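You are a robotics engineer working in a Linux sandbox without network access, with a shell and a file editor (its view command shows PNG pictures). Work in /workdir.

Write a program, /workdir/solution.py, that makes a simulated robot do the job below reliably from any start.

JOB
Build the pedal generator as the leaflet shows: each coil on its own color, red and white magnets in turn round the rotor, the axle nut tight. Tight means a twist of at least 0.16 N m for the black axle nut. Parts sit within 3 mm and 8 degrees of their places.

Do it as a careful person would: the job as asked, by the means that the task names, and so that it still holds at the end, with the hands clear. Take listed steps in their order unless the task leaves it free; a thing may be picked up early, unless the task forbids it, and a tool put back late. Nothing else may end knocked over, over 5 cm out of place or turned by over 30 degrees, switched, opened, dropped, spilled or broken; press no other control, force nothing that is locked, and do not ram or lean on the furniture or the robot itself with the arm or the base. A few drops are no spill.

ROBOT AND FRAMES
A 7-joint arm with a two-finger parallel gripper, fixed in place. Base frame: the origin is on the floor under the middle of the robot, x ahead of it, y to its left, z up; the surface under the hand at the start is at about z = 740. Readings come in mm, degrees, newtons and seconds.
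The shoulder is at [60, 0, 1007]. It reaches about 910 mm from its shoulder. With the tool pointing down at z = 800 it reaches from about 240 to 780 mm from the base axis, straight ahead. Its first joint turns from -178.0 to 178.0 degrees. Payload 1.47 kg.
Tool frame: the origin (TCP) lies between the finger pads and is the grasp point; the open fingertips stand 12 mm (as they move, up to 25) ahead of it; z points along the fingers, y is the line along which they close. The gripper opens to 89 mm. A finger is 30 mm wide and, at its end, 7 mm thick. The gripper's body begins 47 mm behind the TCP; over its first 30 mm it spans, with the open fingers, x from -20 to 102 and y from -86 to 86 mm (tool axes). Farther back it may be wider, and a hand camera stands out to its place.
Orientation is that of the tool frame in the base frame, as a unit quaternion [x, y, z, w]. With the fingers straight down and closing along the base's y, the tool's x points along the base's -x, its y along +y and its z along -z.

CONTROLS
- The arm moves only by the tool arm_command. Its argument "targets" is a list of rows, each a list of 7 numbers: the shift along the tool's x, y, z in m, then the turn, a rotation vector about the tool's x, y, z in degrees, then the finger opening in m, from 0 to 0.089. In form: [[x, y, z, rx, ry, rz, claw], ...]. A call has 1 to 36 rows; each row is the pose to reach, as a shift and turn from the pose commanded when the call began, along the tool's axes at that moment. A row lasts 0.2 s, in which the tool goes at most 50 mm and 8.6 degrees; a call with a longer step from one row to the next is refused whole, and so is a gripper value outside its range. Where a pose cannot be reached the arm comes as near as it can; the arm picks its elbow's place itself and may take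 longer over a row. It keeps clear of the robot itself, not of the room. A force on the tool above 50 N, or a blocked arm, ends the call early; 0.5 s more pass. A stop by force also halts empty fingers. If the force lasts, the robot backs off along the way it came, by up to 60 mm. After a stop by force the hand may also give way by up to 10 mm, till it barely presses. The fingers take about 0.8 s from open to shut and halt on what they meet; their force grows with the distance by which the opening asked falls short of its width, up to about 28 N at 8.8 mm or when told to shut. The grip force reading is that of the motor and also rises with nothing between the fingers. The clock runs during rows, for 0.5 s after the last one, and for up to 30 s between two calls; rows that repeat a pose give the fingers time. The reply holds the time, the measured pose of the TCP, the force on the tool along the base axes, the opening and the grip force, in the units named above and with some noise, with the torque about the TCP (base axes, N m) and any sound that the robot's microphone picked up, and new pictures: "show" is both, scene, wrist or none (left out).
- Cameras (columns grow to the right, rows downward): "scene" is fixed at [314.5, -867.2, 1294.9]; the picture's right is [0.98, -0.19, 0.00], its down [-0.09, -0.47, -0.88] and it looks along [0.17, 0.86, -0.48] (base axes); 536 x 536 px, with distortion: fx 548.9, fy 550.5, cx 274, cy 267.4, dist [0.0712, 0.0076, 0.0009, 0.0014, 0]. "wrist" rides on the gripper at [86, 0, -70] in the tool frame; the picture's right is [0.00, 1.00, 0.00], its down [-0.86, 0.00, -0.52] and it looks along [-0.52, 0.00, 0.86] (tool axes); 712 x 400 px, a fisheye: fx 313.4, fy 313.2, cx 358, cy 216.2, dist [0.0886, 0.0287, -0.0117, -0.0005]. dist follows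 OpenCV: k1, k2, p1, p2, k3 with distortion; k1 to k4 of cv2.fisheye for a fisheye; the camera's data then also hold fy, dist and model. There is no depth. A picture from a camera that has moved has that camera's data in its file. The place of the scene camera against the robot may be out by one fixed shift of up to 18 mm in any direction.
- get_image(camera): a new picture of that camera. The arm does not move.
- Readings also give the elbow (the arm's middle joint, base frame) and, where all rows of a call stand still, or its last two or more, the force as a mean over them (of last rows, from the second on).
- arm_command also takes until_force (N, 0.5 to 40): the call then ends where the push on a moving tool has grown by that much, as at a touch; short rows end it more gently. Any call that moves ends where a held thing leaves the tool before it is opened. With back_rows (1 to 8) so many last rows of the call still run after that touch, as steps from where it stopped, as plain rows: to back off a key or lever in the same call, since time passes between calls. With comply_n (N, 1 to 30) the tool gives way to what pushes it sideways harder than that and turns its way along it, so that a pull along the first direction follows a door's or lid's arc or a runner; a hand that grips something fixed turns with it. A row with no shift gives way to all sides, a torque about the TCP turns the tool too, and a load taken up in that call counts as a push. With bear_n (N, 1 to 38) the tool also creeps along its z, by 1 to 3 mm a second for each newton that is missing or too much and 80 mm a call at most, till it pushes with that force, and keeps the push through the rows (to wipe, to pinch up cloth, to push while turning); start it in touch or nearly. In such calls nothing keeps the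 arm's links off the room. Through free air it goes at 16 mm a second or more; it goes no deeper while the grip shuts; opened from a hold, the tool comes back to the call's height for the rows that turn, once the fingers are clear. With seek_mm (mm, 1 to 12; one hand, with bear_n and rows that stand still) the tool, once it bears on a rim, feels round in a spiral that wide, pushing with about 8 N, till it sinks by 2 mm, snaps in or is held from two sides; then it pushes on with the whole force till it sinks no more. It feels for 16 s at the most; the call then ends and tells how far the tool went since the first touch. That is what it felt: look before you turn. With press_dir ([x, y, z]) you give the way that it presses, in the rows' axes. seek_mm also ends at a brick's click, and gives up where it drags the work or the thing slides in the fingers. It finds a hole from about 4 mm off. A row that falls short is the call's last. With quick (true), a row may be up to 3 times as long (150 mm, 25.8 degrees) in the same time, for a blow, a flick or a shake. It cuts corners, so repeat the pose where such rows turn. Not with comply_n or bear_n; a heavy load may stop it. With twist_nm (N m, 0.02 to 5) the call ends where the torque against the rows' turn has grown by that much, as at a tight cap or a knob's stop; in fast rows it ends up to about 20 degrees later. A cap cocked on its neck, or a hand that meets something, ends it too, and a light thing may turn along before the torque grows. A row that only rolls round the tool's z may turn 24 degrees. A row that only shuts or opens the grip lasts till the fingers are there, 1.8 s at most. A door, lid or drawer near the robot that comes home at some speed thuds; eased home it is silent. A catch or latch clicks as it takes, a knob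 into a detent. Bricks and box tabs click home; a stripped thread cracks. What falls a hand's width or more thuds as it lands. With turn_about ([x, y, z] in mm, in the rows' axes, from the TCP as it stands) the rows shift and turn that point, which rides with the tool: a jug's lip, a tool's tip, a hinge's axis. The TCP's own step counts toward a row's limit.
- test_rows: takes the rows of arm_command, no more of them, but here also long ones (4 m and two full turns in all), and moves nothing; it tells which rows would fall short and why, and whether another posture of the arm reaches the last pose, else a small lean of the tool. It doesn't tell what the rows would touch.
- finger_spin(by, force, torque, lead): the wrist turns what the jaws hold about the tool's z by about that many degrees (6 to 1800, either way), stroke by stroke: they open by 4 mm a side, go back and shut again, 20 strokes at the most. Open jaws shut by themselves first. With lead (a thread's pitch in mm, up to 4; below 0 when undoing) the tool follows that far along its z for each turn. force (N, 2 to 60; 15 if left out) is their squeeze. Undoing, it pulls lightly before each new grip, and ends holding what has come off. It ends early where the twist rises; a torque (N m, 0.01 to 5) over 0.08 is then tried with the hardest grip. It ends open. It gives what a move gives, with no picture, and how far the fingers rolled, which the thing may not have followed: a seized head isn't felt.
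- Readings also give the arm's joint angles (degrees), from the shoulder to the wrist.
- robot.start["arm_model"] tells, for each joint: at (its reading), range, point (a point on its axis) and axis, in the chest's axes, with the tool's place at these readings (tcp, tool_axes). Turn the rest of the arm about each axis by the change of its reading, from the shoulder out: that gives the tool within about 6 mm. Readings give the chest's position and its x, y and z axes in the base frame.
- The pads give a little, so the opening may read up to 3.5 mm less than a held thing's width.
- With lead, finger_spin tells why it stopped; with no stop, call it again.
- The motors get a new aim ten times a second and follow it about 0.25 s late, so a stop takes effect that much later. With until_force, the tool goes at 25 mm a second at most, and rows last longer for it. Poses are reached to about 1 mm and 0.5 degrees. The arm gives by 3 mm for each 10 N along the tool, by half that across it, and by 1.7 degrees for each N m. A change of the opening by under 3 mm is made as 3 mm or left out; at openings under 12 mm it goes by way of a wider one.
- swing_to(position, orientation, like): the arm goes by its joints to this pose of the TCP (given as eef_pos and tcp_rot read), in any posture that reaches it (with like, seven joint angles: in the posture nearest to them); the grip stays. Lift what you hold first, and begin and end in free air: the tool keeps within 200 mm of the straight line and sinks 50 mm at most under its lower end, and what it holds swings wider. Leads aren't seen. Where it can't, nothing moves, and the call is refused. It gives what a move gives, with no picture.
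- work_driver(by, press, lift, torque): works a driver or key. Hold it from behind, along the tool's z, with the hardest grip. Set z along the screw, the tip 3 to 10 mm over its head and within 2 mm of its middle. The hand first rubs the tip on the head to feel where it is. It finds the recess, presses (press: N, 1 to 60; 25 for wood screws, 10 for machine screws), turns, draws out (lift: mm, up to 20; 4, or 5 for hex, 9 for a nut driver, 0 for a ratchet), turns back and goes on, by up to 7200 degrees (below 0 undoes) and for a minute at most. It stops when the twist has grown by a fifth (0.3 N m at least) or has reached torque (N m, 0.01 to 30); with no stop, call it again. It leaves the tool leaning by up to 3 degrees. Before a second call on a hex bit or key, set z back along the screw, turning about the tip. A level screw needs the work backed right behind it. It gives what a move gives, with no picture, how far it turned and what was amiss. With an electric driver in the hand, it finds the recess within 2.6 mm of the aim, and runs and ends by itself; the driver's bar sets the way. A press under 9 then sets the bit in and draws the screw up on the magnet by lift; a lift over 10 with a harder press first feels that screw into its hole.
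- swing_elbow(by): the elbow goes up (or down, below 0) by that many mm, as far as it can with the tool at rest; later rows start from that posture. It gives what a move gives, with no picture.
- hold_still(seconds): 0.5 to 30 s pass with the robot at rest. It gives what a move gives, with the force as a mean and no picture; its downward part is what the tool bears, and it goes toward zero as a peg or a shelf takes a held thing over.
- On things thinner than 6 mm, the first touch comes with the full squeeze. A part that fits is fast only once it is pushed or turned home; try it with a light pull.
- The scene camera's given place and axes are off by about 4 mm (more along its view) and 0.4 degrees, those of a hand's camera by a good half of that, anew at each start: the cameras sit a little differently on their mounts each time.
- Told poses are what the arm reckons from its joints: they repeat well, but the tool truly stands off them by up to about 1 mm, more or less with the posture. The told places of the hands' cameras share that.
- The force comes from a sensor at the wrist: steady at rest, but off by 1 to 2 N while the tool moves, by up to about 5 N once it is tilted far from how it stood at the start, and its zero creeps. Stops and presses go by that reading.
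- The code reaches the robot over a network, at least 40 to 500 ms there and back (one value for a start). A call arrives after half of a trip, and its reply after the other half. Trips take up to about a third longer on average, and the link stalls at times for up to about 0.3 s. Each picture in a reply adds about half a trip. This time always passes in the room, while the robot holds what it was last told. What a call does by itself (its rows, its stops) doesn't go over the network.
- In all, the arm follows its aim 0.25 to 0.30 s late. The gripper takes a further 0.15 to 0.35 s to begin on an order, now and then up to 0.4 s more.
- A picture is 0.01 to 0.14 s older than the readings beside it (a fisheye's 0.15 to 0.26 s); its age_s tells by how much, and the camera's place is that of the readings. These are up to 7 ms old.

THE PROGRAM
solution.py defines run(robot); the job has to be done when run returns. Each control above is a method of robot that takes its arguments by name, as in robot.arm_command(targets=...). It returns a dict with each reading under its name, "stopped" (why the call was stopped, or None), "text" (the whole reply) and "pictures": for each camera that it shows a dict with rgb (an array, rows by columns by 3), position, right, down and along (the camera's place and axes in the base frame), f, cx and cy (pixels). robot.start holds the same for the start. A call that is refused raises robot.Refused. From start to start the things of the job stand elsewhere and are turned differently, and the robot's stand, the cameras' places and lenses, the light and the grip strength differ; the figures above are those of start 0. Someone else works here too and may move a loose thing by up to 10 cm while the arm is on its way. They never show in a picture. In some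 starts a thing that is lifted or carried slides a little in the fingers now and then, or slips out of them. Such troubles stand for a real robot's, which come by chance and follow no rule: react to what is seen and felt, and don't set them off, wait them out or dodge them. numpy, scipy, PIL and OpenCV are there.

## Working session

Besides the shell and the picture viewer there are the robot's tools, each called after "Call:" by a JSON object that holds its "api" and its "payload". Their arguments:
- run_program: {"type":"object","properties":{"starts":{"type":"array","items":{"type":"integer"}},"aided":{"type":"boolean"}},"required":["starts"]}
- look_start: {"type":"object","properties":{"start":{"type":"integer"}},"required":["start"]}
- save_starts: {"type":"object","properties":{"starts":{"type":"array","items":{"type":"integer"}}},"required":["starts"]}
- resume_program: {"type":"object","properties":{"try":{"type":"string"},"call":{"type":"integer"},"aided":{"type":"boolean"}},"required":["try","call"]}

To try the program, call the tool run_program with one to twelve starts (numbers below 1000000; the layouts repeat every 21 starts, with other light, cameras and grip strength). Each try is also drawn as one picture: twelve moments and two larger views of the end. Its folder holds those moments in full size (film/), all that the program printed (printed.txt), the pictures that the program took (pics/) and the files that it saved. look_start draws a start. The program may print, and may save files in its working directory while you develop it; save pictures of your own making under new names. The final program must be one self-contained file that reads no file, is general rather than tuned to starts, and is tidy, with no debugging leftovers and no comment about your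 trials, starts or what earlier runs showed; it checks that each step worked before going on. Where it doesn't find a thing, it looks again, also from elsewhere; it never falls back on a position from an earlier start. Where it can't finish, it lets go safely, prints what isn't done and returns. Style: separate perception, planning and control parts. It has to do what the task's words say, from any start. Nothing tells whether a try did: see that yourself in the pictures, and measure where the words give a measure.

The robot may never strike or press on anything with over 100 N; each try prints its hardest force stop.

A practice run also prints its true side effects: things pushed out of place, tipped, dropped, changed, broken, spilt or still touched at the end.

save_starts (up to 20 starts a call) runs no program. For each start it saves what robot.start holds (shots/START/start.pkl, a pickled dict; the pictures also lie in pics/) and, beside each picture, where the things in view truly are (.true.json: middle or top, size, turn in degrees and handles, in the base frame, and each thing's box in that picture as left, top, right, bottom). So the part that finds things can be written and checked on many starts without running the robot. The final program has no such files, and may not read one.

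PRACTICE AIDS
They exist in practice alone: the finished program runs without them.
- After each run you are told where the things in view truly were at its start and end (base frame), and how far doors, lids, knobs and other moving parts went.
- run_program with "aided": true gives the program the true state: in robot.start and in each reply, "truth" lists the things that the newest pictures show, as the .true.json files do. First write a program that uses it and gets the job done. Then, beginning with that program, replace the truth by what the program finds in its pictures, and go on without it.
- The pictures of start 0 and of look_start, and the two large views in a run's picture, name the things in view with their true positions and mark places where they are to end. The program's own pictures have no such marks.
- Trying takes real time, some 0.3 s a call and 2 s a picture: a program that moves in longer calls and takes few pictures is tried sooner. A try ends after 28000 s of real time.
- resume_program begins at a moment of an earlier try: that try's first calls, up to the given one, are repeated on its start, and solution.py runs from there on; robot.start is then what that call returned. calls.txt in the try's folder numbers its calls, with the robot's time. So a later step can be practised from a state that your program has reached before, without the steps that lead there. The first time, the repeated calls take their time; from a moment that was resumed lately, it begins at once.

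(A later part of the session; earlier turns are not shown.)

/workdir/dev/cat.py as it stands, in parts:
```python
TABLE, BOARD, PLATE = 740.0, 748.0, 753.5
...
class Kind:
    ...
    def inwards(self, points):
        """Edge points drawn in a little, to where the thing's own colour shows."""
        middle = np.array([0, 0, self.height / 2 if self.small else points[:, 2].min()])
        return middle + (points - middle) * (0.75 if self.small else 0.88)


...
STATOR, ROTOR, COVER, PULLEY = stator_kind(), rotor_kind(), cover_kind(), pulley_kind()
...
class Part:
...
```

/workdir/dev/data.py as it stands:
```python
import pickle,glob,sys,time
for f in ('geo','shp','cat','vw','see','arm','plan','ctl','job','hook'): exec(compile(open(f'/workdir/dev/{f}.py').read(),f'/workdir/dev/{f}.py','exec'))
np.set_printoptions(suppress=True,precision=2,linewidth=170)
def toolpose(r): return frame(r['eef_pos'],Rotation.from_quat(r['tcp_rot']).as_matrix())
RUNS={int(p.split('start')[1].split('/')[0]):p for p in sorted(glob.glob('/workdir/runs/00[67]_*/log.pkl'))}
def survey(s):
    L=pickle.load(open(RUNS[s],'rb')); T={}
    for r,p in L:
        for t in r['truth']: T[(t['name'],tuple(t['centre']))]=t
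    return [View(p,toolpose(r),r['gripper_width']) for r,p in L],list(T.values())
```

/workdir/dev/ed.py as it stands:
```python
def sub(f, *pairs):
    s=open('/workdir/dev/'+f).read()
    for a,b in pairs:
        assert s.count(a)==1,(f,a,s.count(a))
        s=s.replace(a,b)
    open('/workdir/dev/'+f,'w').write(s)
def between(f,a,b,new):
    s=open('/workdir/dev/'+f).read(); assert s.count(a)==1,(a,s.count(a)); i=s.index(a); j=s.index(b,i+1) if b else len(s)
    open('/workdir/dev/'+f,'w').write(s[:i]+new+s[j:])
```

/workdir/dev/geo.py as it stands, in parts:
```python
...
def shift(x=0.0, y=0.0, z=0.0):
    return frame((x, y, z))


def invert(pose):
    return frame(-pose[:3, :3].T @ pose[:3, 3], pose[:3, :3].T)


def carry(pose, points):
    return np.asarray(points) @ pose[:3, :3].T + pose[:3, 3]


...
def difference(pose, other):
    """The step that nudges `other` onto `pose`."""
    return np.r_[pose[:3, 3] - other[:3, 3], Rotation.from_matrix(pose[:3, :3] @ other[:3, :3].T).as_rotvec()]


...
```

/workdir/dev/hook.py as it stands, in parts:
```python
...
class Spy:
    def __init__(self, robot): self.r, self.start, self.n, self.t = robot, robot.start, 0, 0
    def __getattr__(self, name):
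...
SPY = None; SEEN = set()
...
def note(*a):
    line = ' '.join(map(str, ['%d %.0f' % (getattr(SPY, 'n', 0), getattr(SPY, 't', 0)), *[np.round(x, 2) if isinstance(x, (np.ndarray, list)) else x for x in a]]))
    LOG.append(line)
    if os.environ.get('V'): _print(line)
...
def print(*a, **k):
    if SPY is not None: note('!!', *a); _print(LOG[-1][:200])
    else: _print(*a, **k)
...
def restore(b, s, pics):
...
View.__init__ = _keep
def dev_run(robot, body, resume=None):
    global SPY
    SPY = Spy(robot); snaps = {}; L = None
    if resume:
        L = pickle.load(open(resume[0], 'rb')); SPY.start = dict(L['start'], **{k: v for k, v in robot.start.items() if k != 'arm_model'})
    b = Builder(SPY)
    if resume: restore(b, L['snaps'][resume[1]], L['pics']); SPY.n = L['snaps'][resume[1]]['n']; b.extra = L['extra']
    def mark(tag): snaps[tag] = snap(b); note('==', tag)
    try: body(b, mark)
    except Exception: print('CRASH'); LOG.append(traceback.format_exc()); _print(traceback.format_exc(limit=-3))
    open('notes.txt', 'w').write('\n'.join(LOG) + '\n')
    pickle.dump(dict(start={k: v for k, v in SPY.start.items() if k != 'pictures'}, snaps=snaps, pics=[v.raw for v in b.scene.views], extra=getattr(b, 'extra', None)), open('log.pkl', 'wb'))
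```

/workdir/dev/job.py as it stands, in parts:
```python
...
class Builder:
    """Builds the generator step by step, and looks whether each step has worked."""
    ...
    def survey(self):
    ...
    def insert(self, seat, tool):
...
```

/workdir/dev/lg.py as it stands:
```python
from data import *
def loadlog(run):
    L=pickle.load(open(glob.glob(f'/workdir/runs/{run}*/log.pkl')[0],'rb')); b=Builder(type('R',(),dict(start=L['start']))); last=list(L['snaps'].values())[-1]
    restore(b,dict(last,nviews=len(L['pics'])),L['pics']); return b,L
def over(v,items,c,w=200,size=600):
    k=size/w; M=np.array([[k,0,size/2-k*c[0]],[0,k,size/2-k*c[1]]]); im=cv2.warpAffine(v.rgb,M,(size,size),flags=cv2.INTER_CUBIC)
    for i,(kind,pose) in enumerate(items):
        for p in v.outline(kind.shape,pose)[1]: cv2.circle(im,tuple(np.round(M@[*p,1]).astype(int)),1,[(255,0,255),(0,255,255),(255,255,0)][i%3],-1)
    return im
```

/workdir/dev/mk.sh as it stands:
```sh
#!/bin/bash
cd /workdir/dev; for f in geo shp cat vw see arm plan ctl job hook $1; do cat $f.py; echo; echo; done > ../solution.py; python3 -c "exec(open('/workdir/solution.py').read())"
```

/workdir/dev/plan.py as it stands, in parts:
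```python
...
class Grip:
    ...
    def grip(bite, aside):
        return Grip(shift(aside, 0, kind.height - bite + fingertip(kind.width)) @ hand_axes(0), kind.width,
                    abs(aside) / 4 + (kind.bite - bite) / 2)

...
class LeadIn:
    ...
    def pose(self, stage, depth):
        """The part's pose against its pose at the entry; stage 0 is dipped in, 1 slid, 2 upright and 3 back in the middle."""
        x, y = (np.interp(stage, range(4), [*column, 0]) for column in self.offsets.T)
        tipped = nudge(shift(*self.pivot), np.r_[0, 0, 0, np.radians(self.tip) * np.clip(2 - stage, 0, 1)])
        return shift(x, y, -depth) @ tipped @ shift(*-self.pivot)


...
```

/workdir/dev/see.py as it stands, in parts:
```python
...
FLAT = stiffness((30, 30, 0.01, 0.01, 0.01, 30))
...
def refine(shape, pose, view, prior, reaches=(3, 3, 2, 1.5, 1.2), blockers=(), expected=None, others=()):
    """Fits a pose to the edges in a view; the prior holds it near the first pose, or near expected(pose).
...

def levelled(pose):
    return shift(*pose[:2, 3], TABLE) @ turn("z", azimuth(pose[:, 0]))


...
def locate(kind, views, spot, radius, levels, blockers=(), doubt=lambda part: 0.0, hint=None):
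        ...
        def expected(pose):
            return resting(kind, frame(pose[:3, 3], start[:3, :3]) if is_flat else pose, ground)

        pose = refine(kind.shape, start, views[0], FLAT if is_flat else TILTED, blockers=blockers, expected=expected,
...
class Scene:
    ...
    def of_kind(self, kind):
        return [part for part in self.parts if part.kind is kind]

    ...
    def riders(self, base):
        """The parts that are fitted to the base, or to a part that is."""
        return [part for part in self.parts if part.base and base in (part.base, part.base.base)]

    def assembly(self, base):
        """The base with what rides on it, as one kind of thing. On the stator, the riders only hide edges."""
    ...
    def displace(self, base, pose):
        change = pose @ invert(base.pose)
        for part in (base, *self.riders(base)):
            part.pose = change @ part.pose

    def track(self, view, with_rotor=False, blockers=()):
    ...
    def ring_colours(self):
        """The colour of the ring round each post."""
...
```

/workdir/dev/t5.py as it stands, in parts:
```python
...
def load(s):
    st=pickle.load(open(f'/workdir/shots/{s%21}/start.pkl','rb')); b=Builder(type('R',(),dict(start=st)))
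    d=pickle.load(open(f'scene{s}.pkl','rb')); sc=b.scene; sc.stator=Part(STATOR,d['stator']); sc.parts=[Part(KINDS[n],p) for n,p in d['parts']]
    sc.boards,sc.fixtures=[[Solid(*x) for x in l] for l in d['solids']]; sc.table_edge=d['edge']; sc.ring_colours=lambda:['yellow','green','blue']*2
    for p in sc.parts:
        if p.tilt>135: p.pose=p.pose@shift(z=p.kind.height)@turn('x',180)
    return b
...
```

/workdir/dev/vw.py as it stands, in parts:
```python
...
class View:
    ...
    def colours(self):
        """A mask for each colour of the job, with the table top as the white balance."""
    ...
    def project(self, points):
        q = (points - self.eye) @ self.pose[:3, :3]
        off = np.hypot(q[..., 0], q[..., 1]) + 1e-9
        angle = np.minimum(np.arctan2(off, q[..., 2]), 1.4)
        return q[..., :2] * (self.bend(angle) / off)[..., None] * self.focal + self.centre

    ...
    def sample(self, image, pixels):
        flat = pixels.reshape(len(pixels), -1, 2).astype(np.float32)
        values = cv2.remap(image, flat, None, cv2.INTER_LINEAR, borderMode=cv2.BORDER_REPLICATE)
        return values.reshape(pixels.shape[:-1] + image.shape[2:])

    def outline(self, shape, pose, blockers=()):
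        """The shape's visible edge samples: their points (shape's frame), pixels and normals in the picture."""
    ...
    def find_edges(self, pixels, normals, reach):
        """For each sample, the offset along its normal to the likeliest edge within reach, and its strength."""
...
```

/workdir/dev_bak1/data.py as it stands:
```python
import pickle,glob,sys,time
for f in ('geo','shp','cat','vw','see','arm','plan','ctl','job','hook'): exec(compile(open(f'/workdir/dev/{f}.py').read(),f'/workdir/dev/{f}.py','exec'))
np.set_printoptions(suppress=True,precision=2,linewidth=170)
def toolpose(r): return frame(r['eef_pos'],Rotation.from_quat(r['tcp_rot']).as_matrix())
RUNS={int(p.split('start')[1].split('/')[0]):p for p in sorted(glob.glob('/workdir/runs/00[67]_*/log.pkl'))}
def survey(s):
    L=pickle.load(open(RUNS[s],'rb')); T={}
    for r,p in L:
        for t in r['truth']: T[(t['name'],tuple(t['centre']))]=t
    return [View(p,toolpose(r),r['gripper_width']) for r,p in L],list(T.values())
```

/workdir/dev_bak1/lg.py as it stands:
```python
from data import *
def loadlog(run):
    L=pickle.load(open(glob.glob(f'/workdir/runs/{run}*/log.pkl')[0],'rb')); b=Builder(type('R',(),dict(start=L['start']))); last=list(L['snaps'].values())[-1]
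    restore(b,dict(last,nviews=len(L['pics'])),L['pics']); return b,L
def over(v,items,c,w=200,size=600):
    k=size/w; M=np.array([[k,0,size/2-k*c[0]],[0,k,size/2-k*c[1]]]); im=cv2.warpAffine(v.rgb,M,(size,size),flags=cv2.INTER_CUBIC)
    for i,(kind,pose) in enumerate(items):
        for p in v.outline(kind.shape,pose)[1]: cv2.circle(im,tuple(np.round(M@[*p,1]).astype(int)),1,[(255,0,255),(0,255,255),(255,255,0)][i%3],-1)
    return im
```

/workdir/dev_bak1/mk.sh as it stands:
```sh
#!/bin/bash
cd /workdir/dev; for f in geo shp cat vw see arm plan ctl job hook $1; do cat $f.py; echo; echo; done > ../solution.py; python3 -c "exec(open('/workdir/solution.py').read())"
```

View /tmp/a.png

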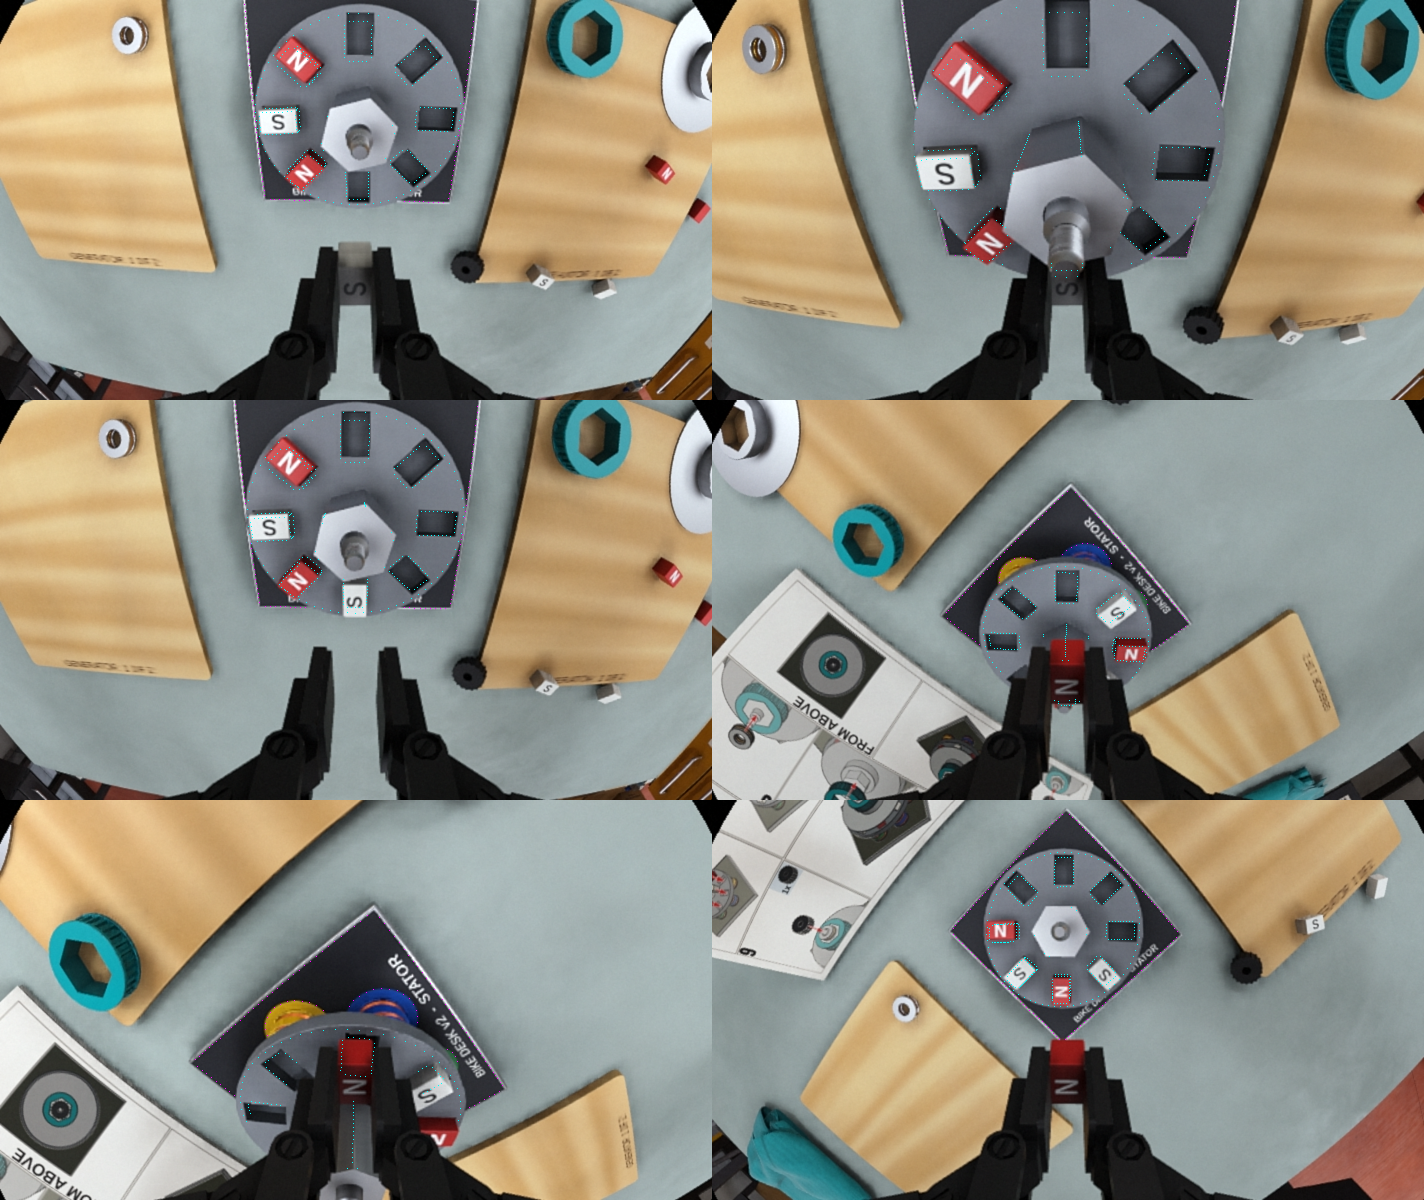

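```bash
cd /workdir/dev; cat > /tmp/a.py <<'E'
import sys; sys.path.insert(0,'/workdir/dev')
from lg import *
L=pickle.load(open(glob.glob(f'/workdir/runs/021*/log.pkl')[0],'rb')); b=Builder(type('R',(),dict(start=L['start']))); s=L['snaps']['11']
restore(b,dict(s,nviews=len(L['pics'])),L['pics']); sc=b.scene; n=s['nviews']
ims=[]
for k in (-1,1,2,3,8,9,10):
    v=sc.views[n+k]
    for base in (sc.stator, sc.of_kind(ROTOR)[0]):
        kind=sc.assembly(base); pose=refine(kind.shape,base.pose,v,FLAT,(6,4,3,2,1.5,1.2))
        points,pixels,normals=v.outline(kind.shape,pose); o,st=v.find_edges(pixels,normals,1.5)
        col=v.sample(v.colours[kind.colour], v.project(carry(pose, kind.inwards(points)))).mean()
        print(k,kind.name,difference(pose,base.pose)[[0,1,5]]*(1,1,57),len(points),'edge %.2f col %.2f'%(np.mean(st*np.exp(-(o/.9)**2)),col), 'medoff %.2f'%np.median(np.abs(o)))
        if k in (1,9): ims.append(over(v,[(kind,pose)],v.project(base.centre),330,700))
cv2.imwrite('/tmp/a.png',np.vstack([np.hstack(ims[k:k+2]) for k in range(0,len(ims),2)])[...,::-1])
E
python3 /tmp/a.py
```

```text
-1 stator [-0.09  0.14 -0.  ] 119 edge 0.78 col 0.66 medoff 0.14
-1 rotor [-0.39  0.44  0.08] 272 edge 0.32 col 0.60 medoff 0.79
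1 stator [-0.13 -0.87 -0.11] 90 edge 0.80 col 0.49 medoff 0.23
1 rotor [-0.37 -0.87  0.04] 342 edge 0.27 col 0.70 medoff 1.02
2 stator [-0.14 -0.61  0.02] 46 edge 0.72 col 0.41 medoff 0.37
2 rotor [ 0.15 -0.37  0.24] 335 edge 0.20 col 0.70 medoff 0.82
3 stator [ 0.39 -0.56 -0.03] 81 edge 0.83 col 0.48 medoff 0.14
3 rotor [ 0.14 -0.19 -0.54] 350 edge 0.27 col 0.70 medoff 1.00
8 stator [-0.25 -0.74 -0.09] 119 edge 0.73 col 0.61 medoff 0.15
8 rotor [0.37 1.18 0.78] 237 edge 0.32 col 0.67 medoff 0.63
9 stator [-0.29 -0.37 -0.09] 119 edge 0.67 col 0.70 medoff 0.14
9 rotor [0.51 0.65 0.98] 123 edge 0.25 col 0.40 medoff 0.80
10 stator [-0.16 -0.49 -0.05] 144 edge 0.83 col 0.50 medoff 0.15
10 rotor [-0.3  -0.01 -0.67] 356 edge 0.35 col 0.73 medoff 0.82
```

View /tmp/a.png

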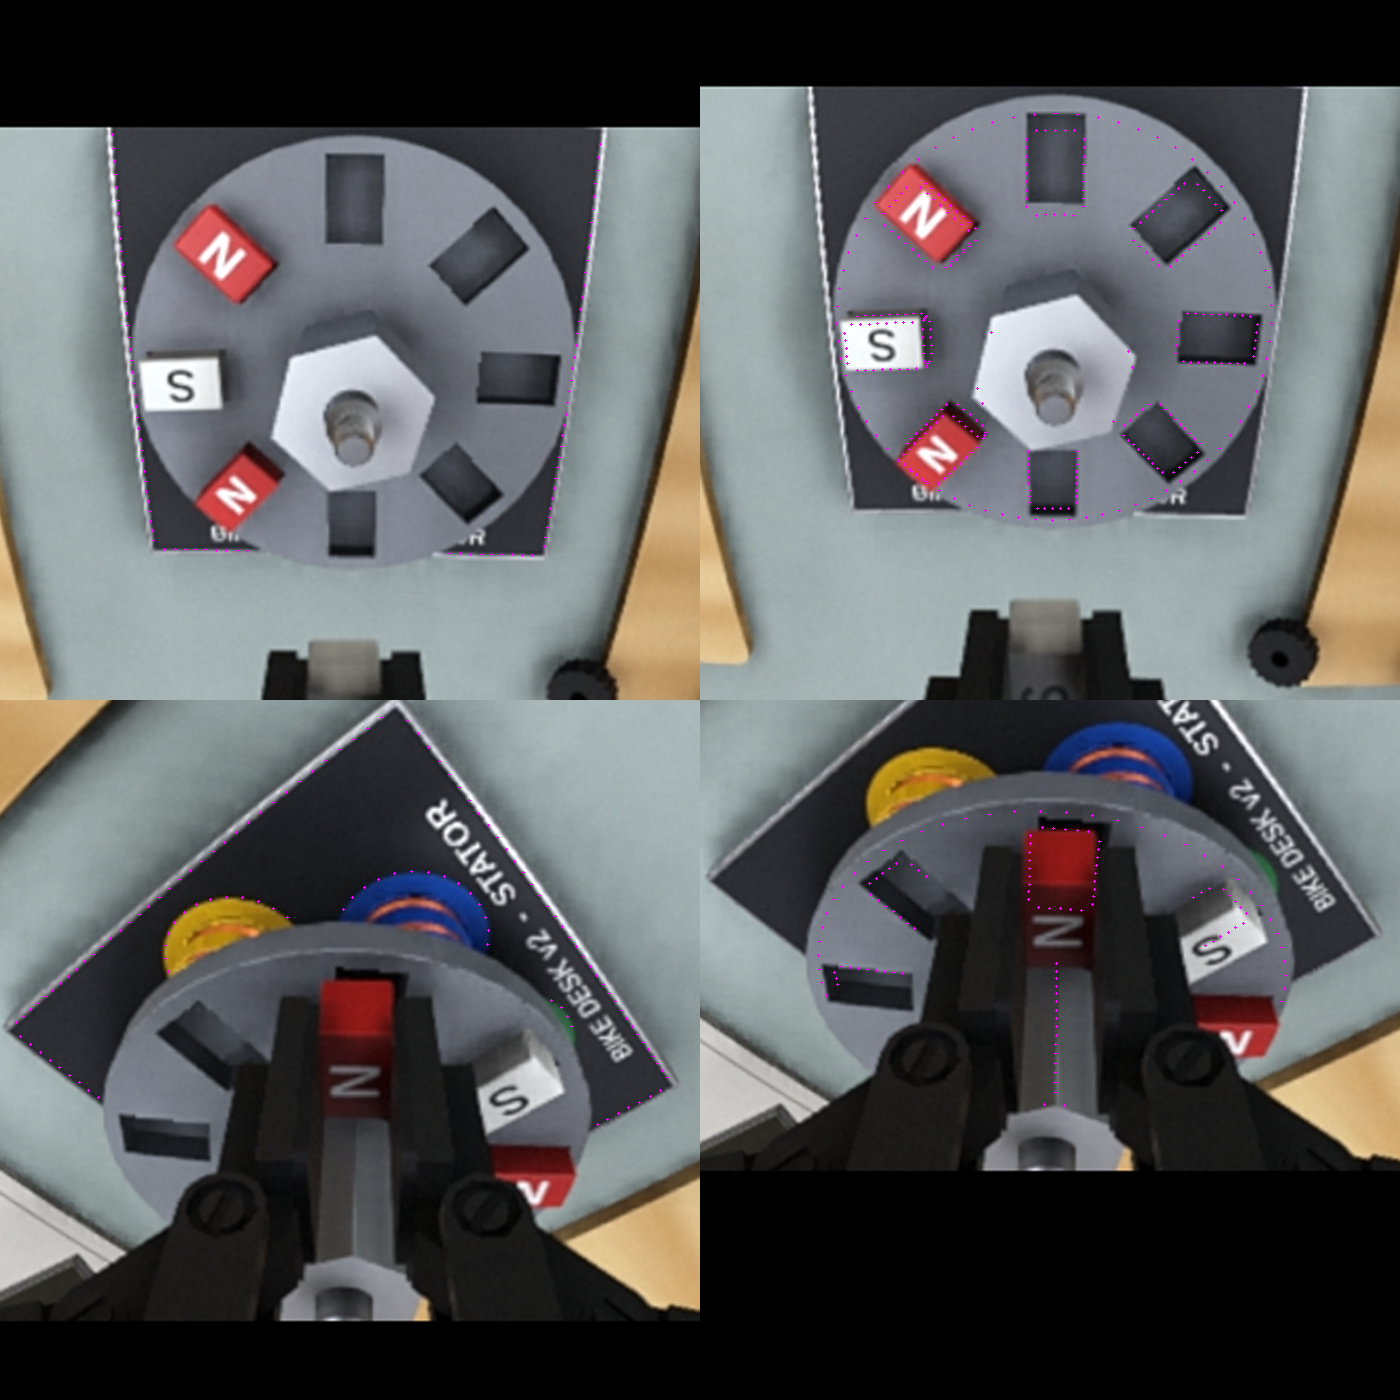

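```bash
cd /workdir/dev; cat > /tmp/e.py <<'E'
import sys; sys.path.insert(0,'/workdir/dev')
from ed import *
sub('see.py', ('''        change = pose @ invert(base.pose)
        for part in (base, *self.riders(base)):
            part.pose = change @ part.pose
''', '''        pose = levelled(pose, base.pose[2, 3])
        for part in self.riders(base):
            part.pose = pose @ invert(base.pose) @ part.pose
        base.pose = pose
'''), ('''def levelled(pose):
    return shift(*pose[:2, 3], TABLE) @''', '''def levelled(pose, level=TABLE):
    return shift(*pose[:2, 3], level) @'''))
sub('hook.py', ("def dev_run(", '''_fih = Builder.fit_in_hand
HANDS = []
def _fih2(self, view):
    before = self.arm.pose @ invert(self.grip.tool); _fih(self, view); T = self.arm.reading.get('truth'); true = None
    if T and self.held:
        c = self.held.centre; t = min(T, key=lambda t: np.linalg.norm(np.array(t['centre']) - c)); true = (np.array(t['centre']), t.get('tilt'))
        R = self.arm.pose[:3, :3]; note('    truth-before', (true[0] - Part(self.held.kind, before).centre) @ R, 'truth-fit', (true[0] - c) @ R, t['name'], t.get('tilt'), '%.0f' % self.held.tilt)
    if self.held: HANDS.append((len(self.scene.views) - 1, self.held.kind.name, before, self.held.pose.copy(), true))
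Builder.fit_in_hand = _fih2
def dev_run('''), ("extra=getattr(b, 'extra', None))", "hands=HANDS, truths=SPY.truths, extra=getattr(b, 'extra', None))"),
("self.n, self.t = robot, robot.start, 0, 0", "self.n, self.t, self.truths = robot, robot.start, 0, 0, {}"),
("            return r\n", "            if r.get('pictures') and r.get('truth'): self.truths[self.n] = r['truth']\n            return r\n"))
E
python3 /tmp/e.py; ./mk.sh r1
```

```text
(no output)
```

Call:
{"api": "run_program", "payload": {"starts": [34], "aided": true}}

```text
start 34: the program ran to its end; ended at 534 s after 223 calls; force stops 0; side effects: none; picture: runs/022_start34/film.png
truly, at the start (base frame, mm): stator plate middle [521.0, -51.0, 794.0], turned -76.0 degrees; yellow coil middle [583.0, 237.0, 758.0], turned -86.0 degrees; green coil middle [735.0, 146.0, 755.0], turned -105.0 degrees; blue coil middle [682.0, 122.0, 758.0], turned -58.0 degrees; yellow coil middle [411.0, 114.0, 750.0], turned 130.0 degrees; green coil middle [491.0, 104.0, 758.0], turned -80.0 degrees; blue coil middle [501.0, 260.0, 758.0], turned -90.0 degrees; brass axle sleeve middle [705.0, 40.0, 751.0], turned -65.0 degrees; magnet rotor middle [735.0, 285.0, 773.0], turned 0.0 degrees; north magnet middle [595.0, -202.0, 756.0], turned 129.0 degrees; south magnet middle [469.0, -173.0, 748.0], turned 152.0 degrees; north magnet middle [569.0, -367.0, 756.0], turned 144.0 degrees; south magnet middle [448.0, -200.0, 747.0], turned 83.0 degrees; north magnet middle [385.0, -295.0, 748.0], turned 70.0 degrees; south magnet middle [501.0, -231.0, 756.0], turned -90.0 degrees; north magnet middle [503.0, -365.0, 756.0], turned -10.0 degrees
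truly, at the end (base frame, mm): stator plate middle [521.0, -51.0, 794.0], turned -76.0 degrees; blue coil middle [487.0, -83.0, 763.0], turned -122.0 degrees; yellow coil middle [532.0, -96.0, 763.0], turned 66.0 degrees; magnet rotor middle [521.0, -51.0, 800.0], turned -14.0 degrees; north magnet middle [477.0, -39.0, 786.0], turned 166.0 degrees; south magnet middle [561.0, -27.0, 786.0], turned -149.0 degrees; north magnet middle [509.0, -96.0, 786.0], turned 76.0 degrees; south magnet middle [544.0, -91.0, 786.0], turned -60.0 degrees; north magnet middle [566.0, -62.0, 786.0], turned 166.0 degrees; south magnet middle [498.0, -11.0, 786.0], turned 121.0 degrees; south magnet middle [481.0, -75.0, 786.0], turned -150.0 degrees; steel keeper disc middle [356.0, -313.0, 747.0], turned -167.0 degrees; teal drive pulley middle [714.0, -251.0, 756.0], turned 13.0 degrees; thrust bearing middle [562.0, 137.0, 752.0], turned 107.0 degrees; black axle nut middle [557.0, -254.0, 755.0], turned 25.0 degrees; magnet kit board middle [595.0, -315.0, 744.0], turned -90.0 degrees
219 522 !! Trying again: there is no way to set the cover down.
219 522 !! Trying again: there is no way to set the cover down.
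219 522 !! Trying again: there is no way to set the cover down.
219 522 !! Trying again: there is no way to set the cover down.
219 522 !! GAVE UP the cover could not be fitted
```

```bash
cd /workdir; cat > dev/brief.py <<'E'
import sys,glob,re
import numpy as np
# prints only the unusual lines of a run's notes
for run in sys.argv[1:]:
  for f in sorted(glob.glob(f'/workdir/runs/{run}*/notes.txt')):
    print(f); seat=''; L=open(f).read().split('\n')
    for k,l in enumerate(L):
        w=l.split(None,2); t=w[2] if len(w)>2 else l
        if t.startswith('== '): seat=t[3:]; continue
        v=[np.array(x.split(),float) for x in re.findall(r'\[([-0-9. e]+)\]',t)]; n=[float(x) for x in re.findall(r'(?<![\w.>])-?\d+\.?\d*',re.sub(r'\[.*?\]','',t))]
        bad=True
        try:
            if t.startswith('found'): bad=n[-1]<0.5 or int(w[0])>12
            elif t.startswith('refit'): bad=n[-2]<0.48 or np.abs(v[0]).max()>3.5 or n[-1]<0.8
            elif t.startswith('at pick'): bad=np.abs(v[0]).max()>1.3 or abs(v[1][6])>160
            elif t.startswith('grip'): bad='False' in t
            elif t.startswith('in hand'): bad=np.abs(v[0][:3]).max()>1.4 or np.abs(v[0][3:]).max()>2 or n[0]<0.25
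            elif t.startswith('truth-'): bad=np.abs(v[1]).max()>1.5 or np.abs(v[0]).max()>2
            elif t.startswith(('stator','rotor')) and v: bad=np.abs(v[0]).max()>2 or n[0]<(0.6 if t[0]=='s' else 0.42) or n[-1]>1
            elif t.startswith('dip'): bad=not 0.5<n[0]<3.2 or 'False' in t
            elif t.startswith('down'): bad=np.abs(v[0][:3]).max()>1.8 or np.abs(v[1]).max()>8
            elif t.startswith('seated'): bad=np.abs(v[0]).max()>1.8 or n[0]<0.42
            elif t.startswith('set down'): bad='False' in t or np.abs(v[0]).max()>2
            elif t.startswith('move None'): bad=np.abs(v[0]).max()>4
            elif t.startswith('STOP'): bad='as much as was asked' not in t
            elif k and '== ' in L[k-1]: bad=False
        except Exception: pass
        if bad and l: print('[%s]'%seat,re.sub(' +',' ',l)[:190])
E
python3 dev/brief.py 022; tail -12 runs/022*/notes.txt
```

```text
/workdir/runs/022_start34/notes.txt
[] 9 23 found cover [ 687.71 -390.48 753.5 ] tilt 0 score 0.47
[5] 63 157 grip 29.5 24.3 [-0.3 -0.1 -0.1] [ 0.03 -0.07 0. ] straight False
[7] 92 220 grip 31.9 25.1 [ 0.5 0.2 -0.1] [ 0.05 -0.01 0. ] straight False
[12] 159 373 dip 3.5 False
[13] 167 392 truth-before [-45.64 0.25 68.09] truth-fit [-45.25 -0.5 68.19] magnet rotor 0 0
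[15] 188 440 grip 22.1 25.3 [ 0.2 -0.2 -0.2] [0.02 0.02 0.01] straight False
[15] 198 468 grip 22.1 25.1 [ 0.3 0.1 -0.3] [0.01 0.06 0.01] straight False
[16] 218 519 grip 49.2 24.8 [-0.2 0.2 2.7] [ 0.14 -0.08 0.07] straight False
[16] 219 522 truth-before [ -59.57 -259.02 71.54] truth-fit [ -59.99 -259.71 72.9 ] north magnet 0 0
[16] 219 522 !! Trying again: there is no way to set the cover down.
[16] 219 522 !! Trying again: there is no way to set the cover down.
[16] 219 522 !! Trying again: there is no way to set the cover down.
[16] 219 522 !! Trying again: there is no way to set the cover down.
[16] 219 522 !! GAVE UP the cover could not be fitted
215 512 refit cover [-1.09  1.04  0.  ] tilt 0>0 score 0.50 1.00
217 516   at pick [-0.51 -0.67 -0.2   0.18  0.03 -0.33] [-24.1  64.  -15.6  53.6  16.4  56.2  -4.4]
218 519   grip 49.2 24.8 [-0.2  0.2  2.7] [ 0.14 -0.08  0.07] straight False
219 522   in hand [ 0.43  0.67 -1.36  0.15  0.06  0.3 ] 0.40 0.91
219 522     truth-before [ -59.57 -259.02   71.54] truth-fit [ -59.99 -259.71   72.9 ] north magnet 0 0
219 522 !! Trying again: there is no way to set the cover down.
219 522 !! Trying again: there is no way to set the cover down.
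219 522 !! Trying again: there is no way to set the cover down.
219 522 !! Trying again: there is no way to set the cover down.
219 522 !! GAVE UP the cover could not be fitted
219 522 == x
220 529 STOP: stopped in row 4: the force on the tool changed by as much as was asked; the commanded pose now lies on the row's line, as far along as the tool got
```

```bash
cd /workdir/dev; ls scene*.pkl; ls ../runs; ls ../shots/3/pics; python3 - <<'E'
import json,glob
for s in range(21):
    T={}
    for f in glob.glob(f'/workdir/shots/{s}/pics/*true.json'):
        x=json.load(open(f)); x=x if isinstance(x,list) else x.get('things')
        for t in x: T[(t['name'],tuple(t['centre']))]=t
    print(s,len(T),end='; ')
print(t)
E
```

```text
scene12.pkl
scene22.pkl
scene23.pkl
scene24.pkl
scene25.pkl
scene26.pkl
scene27.pkl
scene29.pkl
scene30.pkl
scene31.pkl
scene32.pkl
scene7.pkl
002_start7
004_start0
005_start0
006_start12
006_start7
007_start22
007_start23
007_start24
007_start25
007_start26
007_start27
007_start29
007_start30
007_start31
007_start32
008_start31
009_start31
010_start31
011_start31
012_start31
013_start31
014_start31
015_start31
016_start31
017_start31
018_start31
019_start31
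020_start33
021_start33
022_start34
000_scene.json
000_scene.png
000_scene.true.json
000_wrist.json
000_wrist.png
000_wrist.true.json
0 16; 1 16; 2 16; 3 16; 4 16; 5 16; 6 16; 7 16; 8 16; 9 16; 10 16; 11 16; 12 16; 13 16; 14 16; 15 16; 16 16; 17 16; 18 16; 19 16; 20 16; {'name': 'north magnet', 'centre': [505.0, -475.0, 756.0], 'size': [22.0, 14.0, 17.0], 'yaw': 90.0, 'tilt': 0, 'foot_top_z': [748.0, 765.0], 'box': [383, 380, 401, 401]}
```

```bash
cd /workdir/dev; cat > r9.py <<'E'
def run(robot):
    def body(b, mark):
        b.survey(); mark('0'); sc = b.scene; T = {}
        for l in SPY.truths.values():
            for t in l: T[(t['name'], tuple(t['centre']))] = t
        print(len(sc.parts), 'views', len(sc.views), sc.ring_colours(), len(sc.boards), len(sc.fixtures))
        for t in T.values():
            c = np.array(t['centre']); p = min(sc.parts, key=lambda p: np.linalg.norm(p.centre - c)); tl = min(p.tilt, 180 - p.tilt)
            if not any(w in t['name'] for w in ('stator', 'board', 'leaflet', 'cloth', 'rag')) and (np.abs(p.centre - c).max() > 2.6 or abs(tl - min(t['tilt'], 180 - t['tilt'])) > 6): print(t['name'], c, t['tilt'], p.kind.name, p.centre - c, round(p.tilt))
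    dev_run(robot, body)
E
./mk.sh r9
```

```text
(no output)
```

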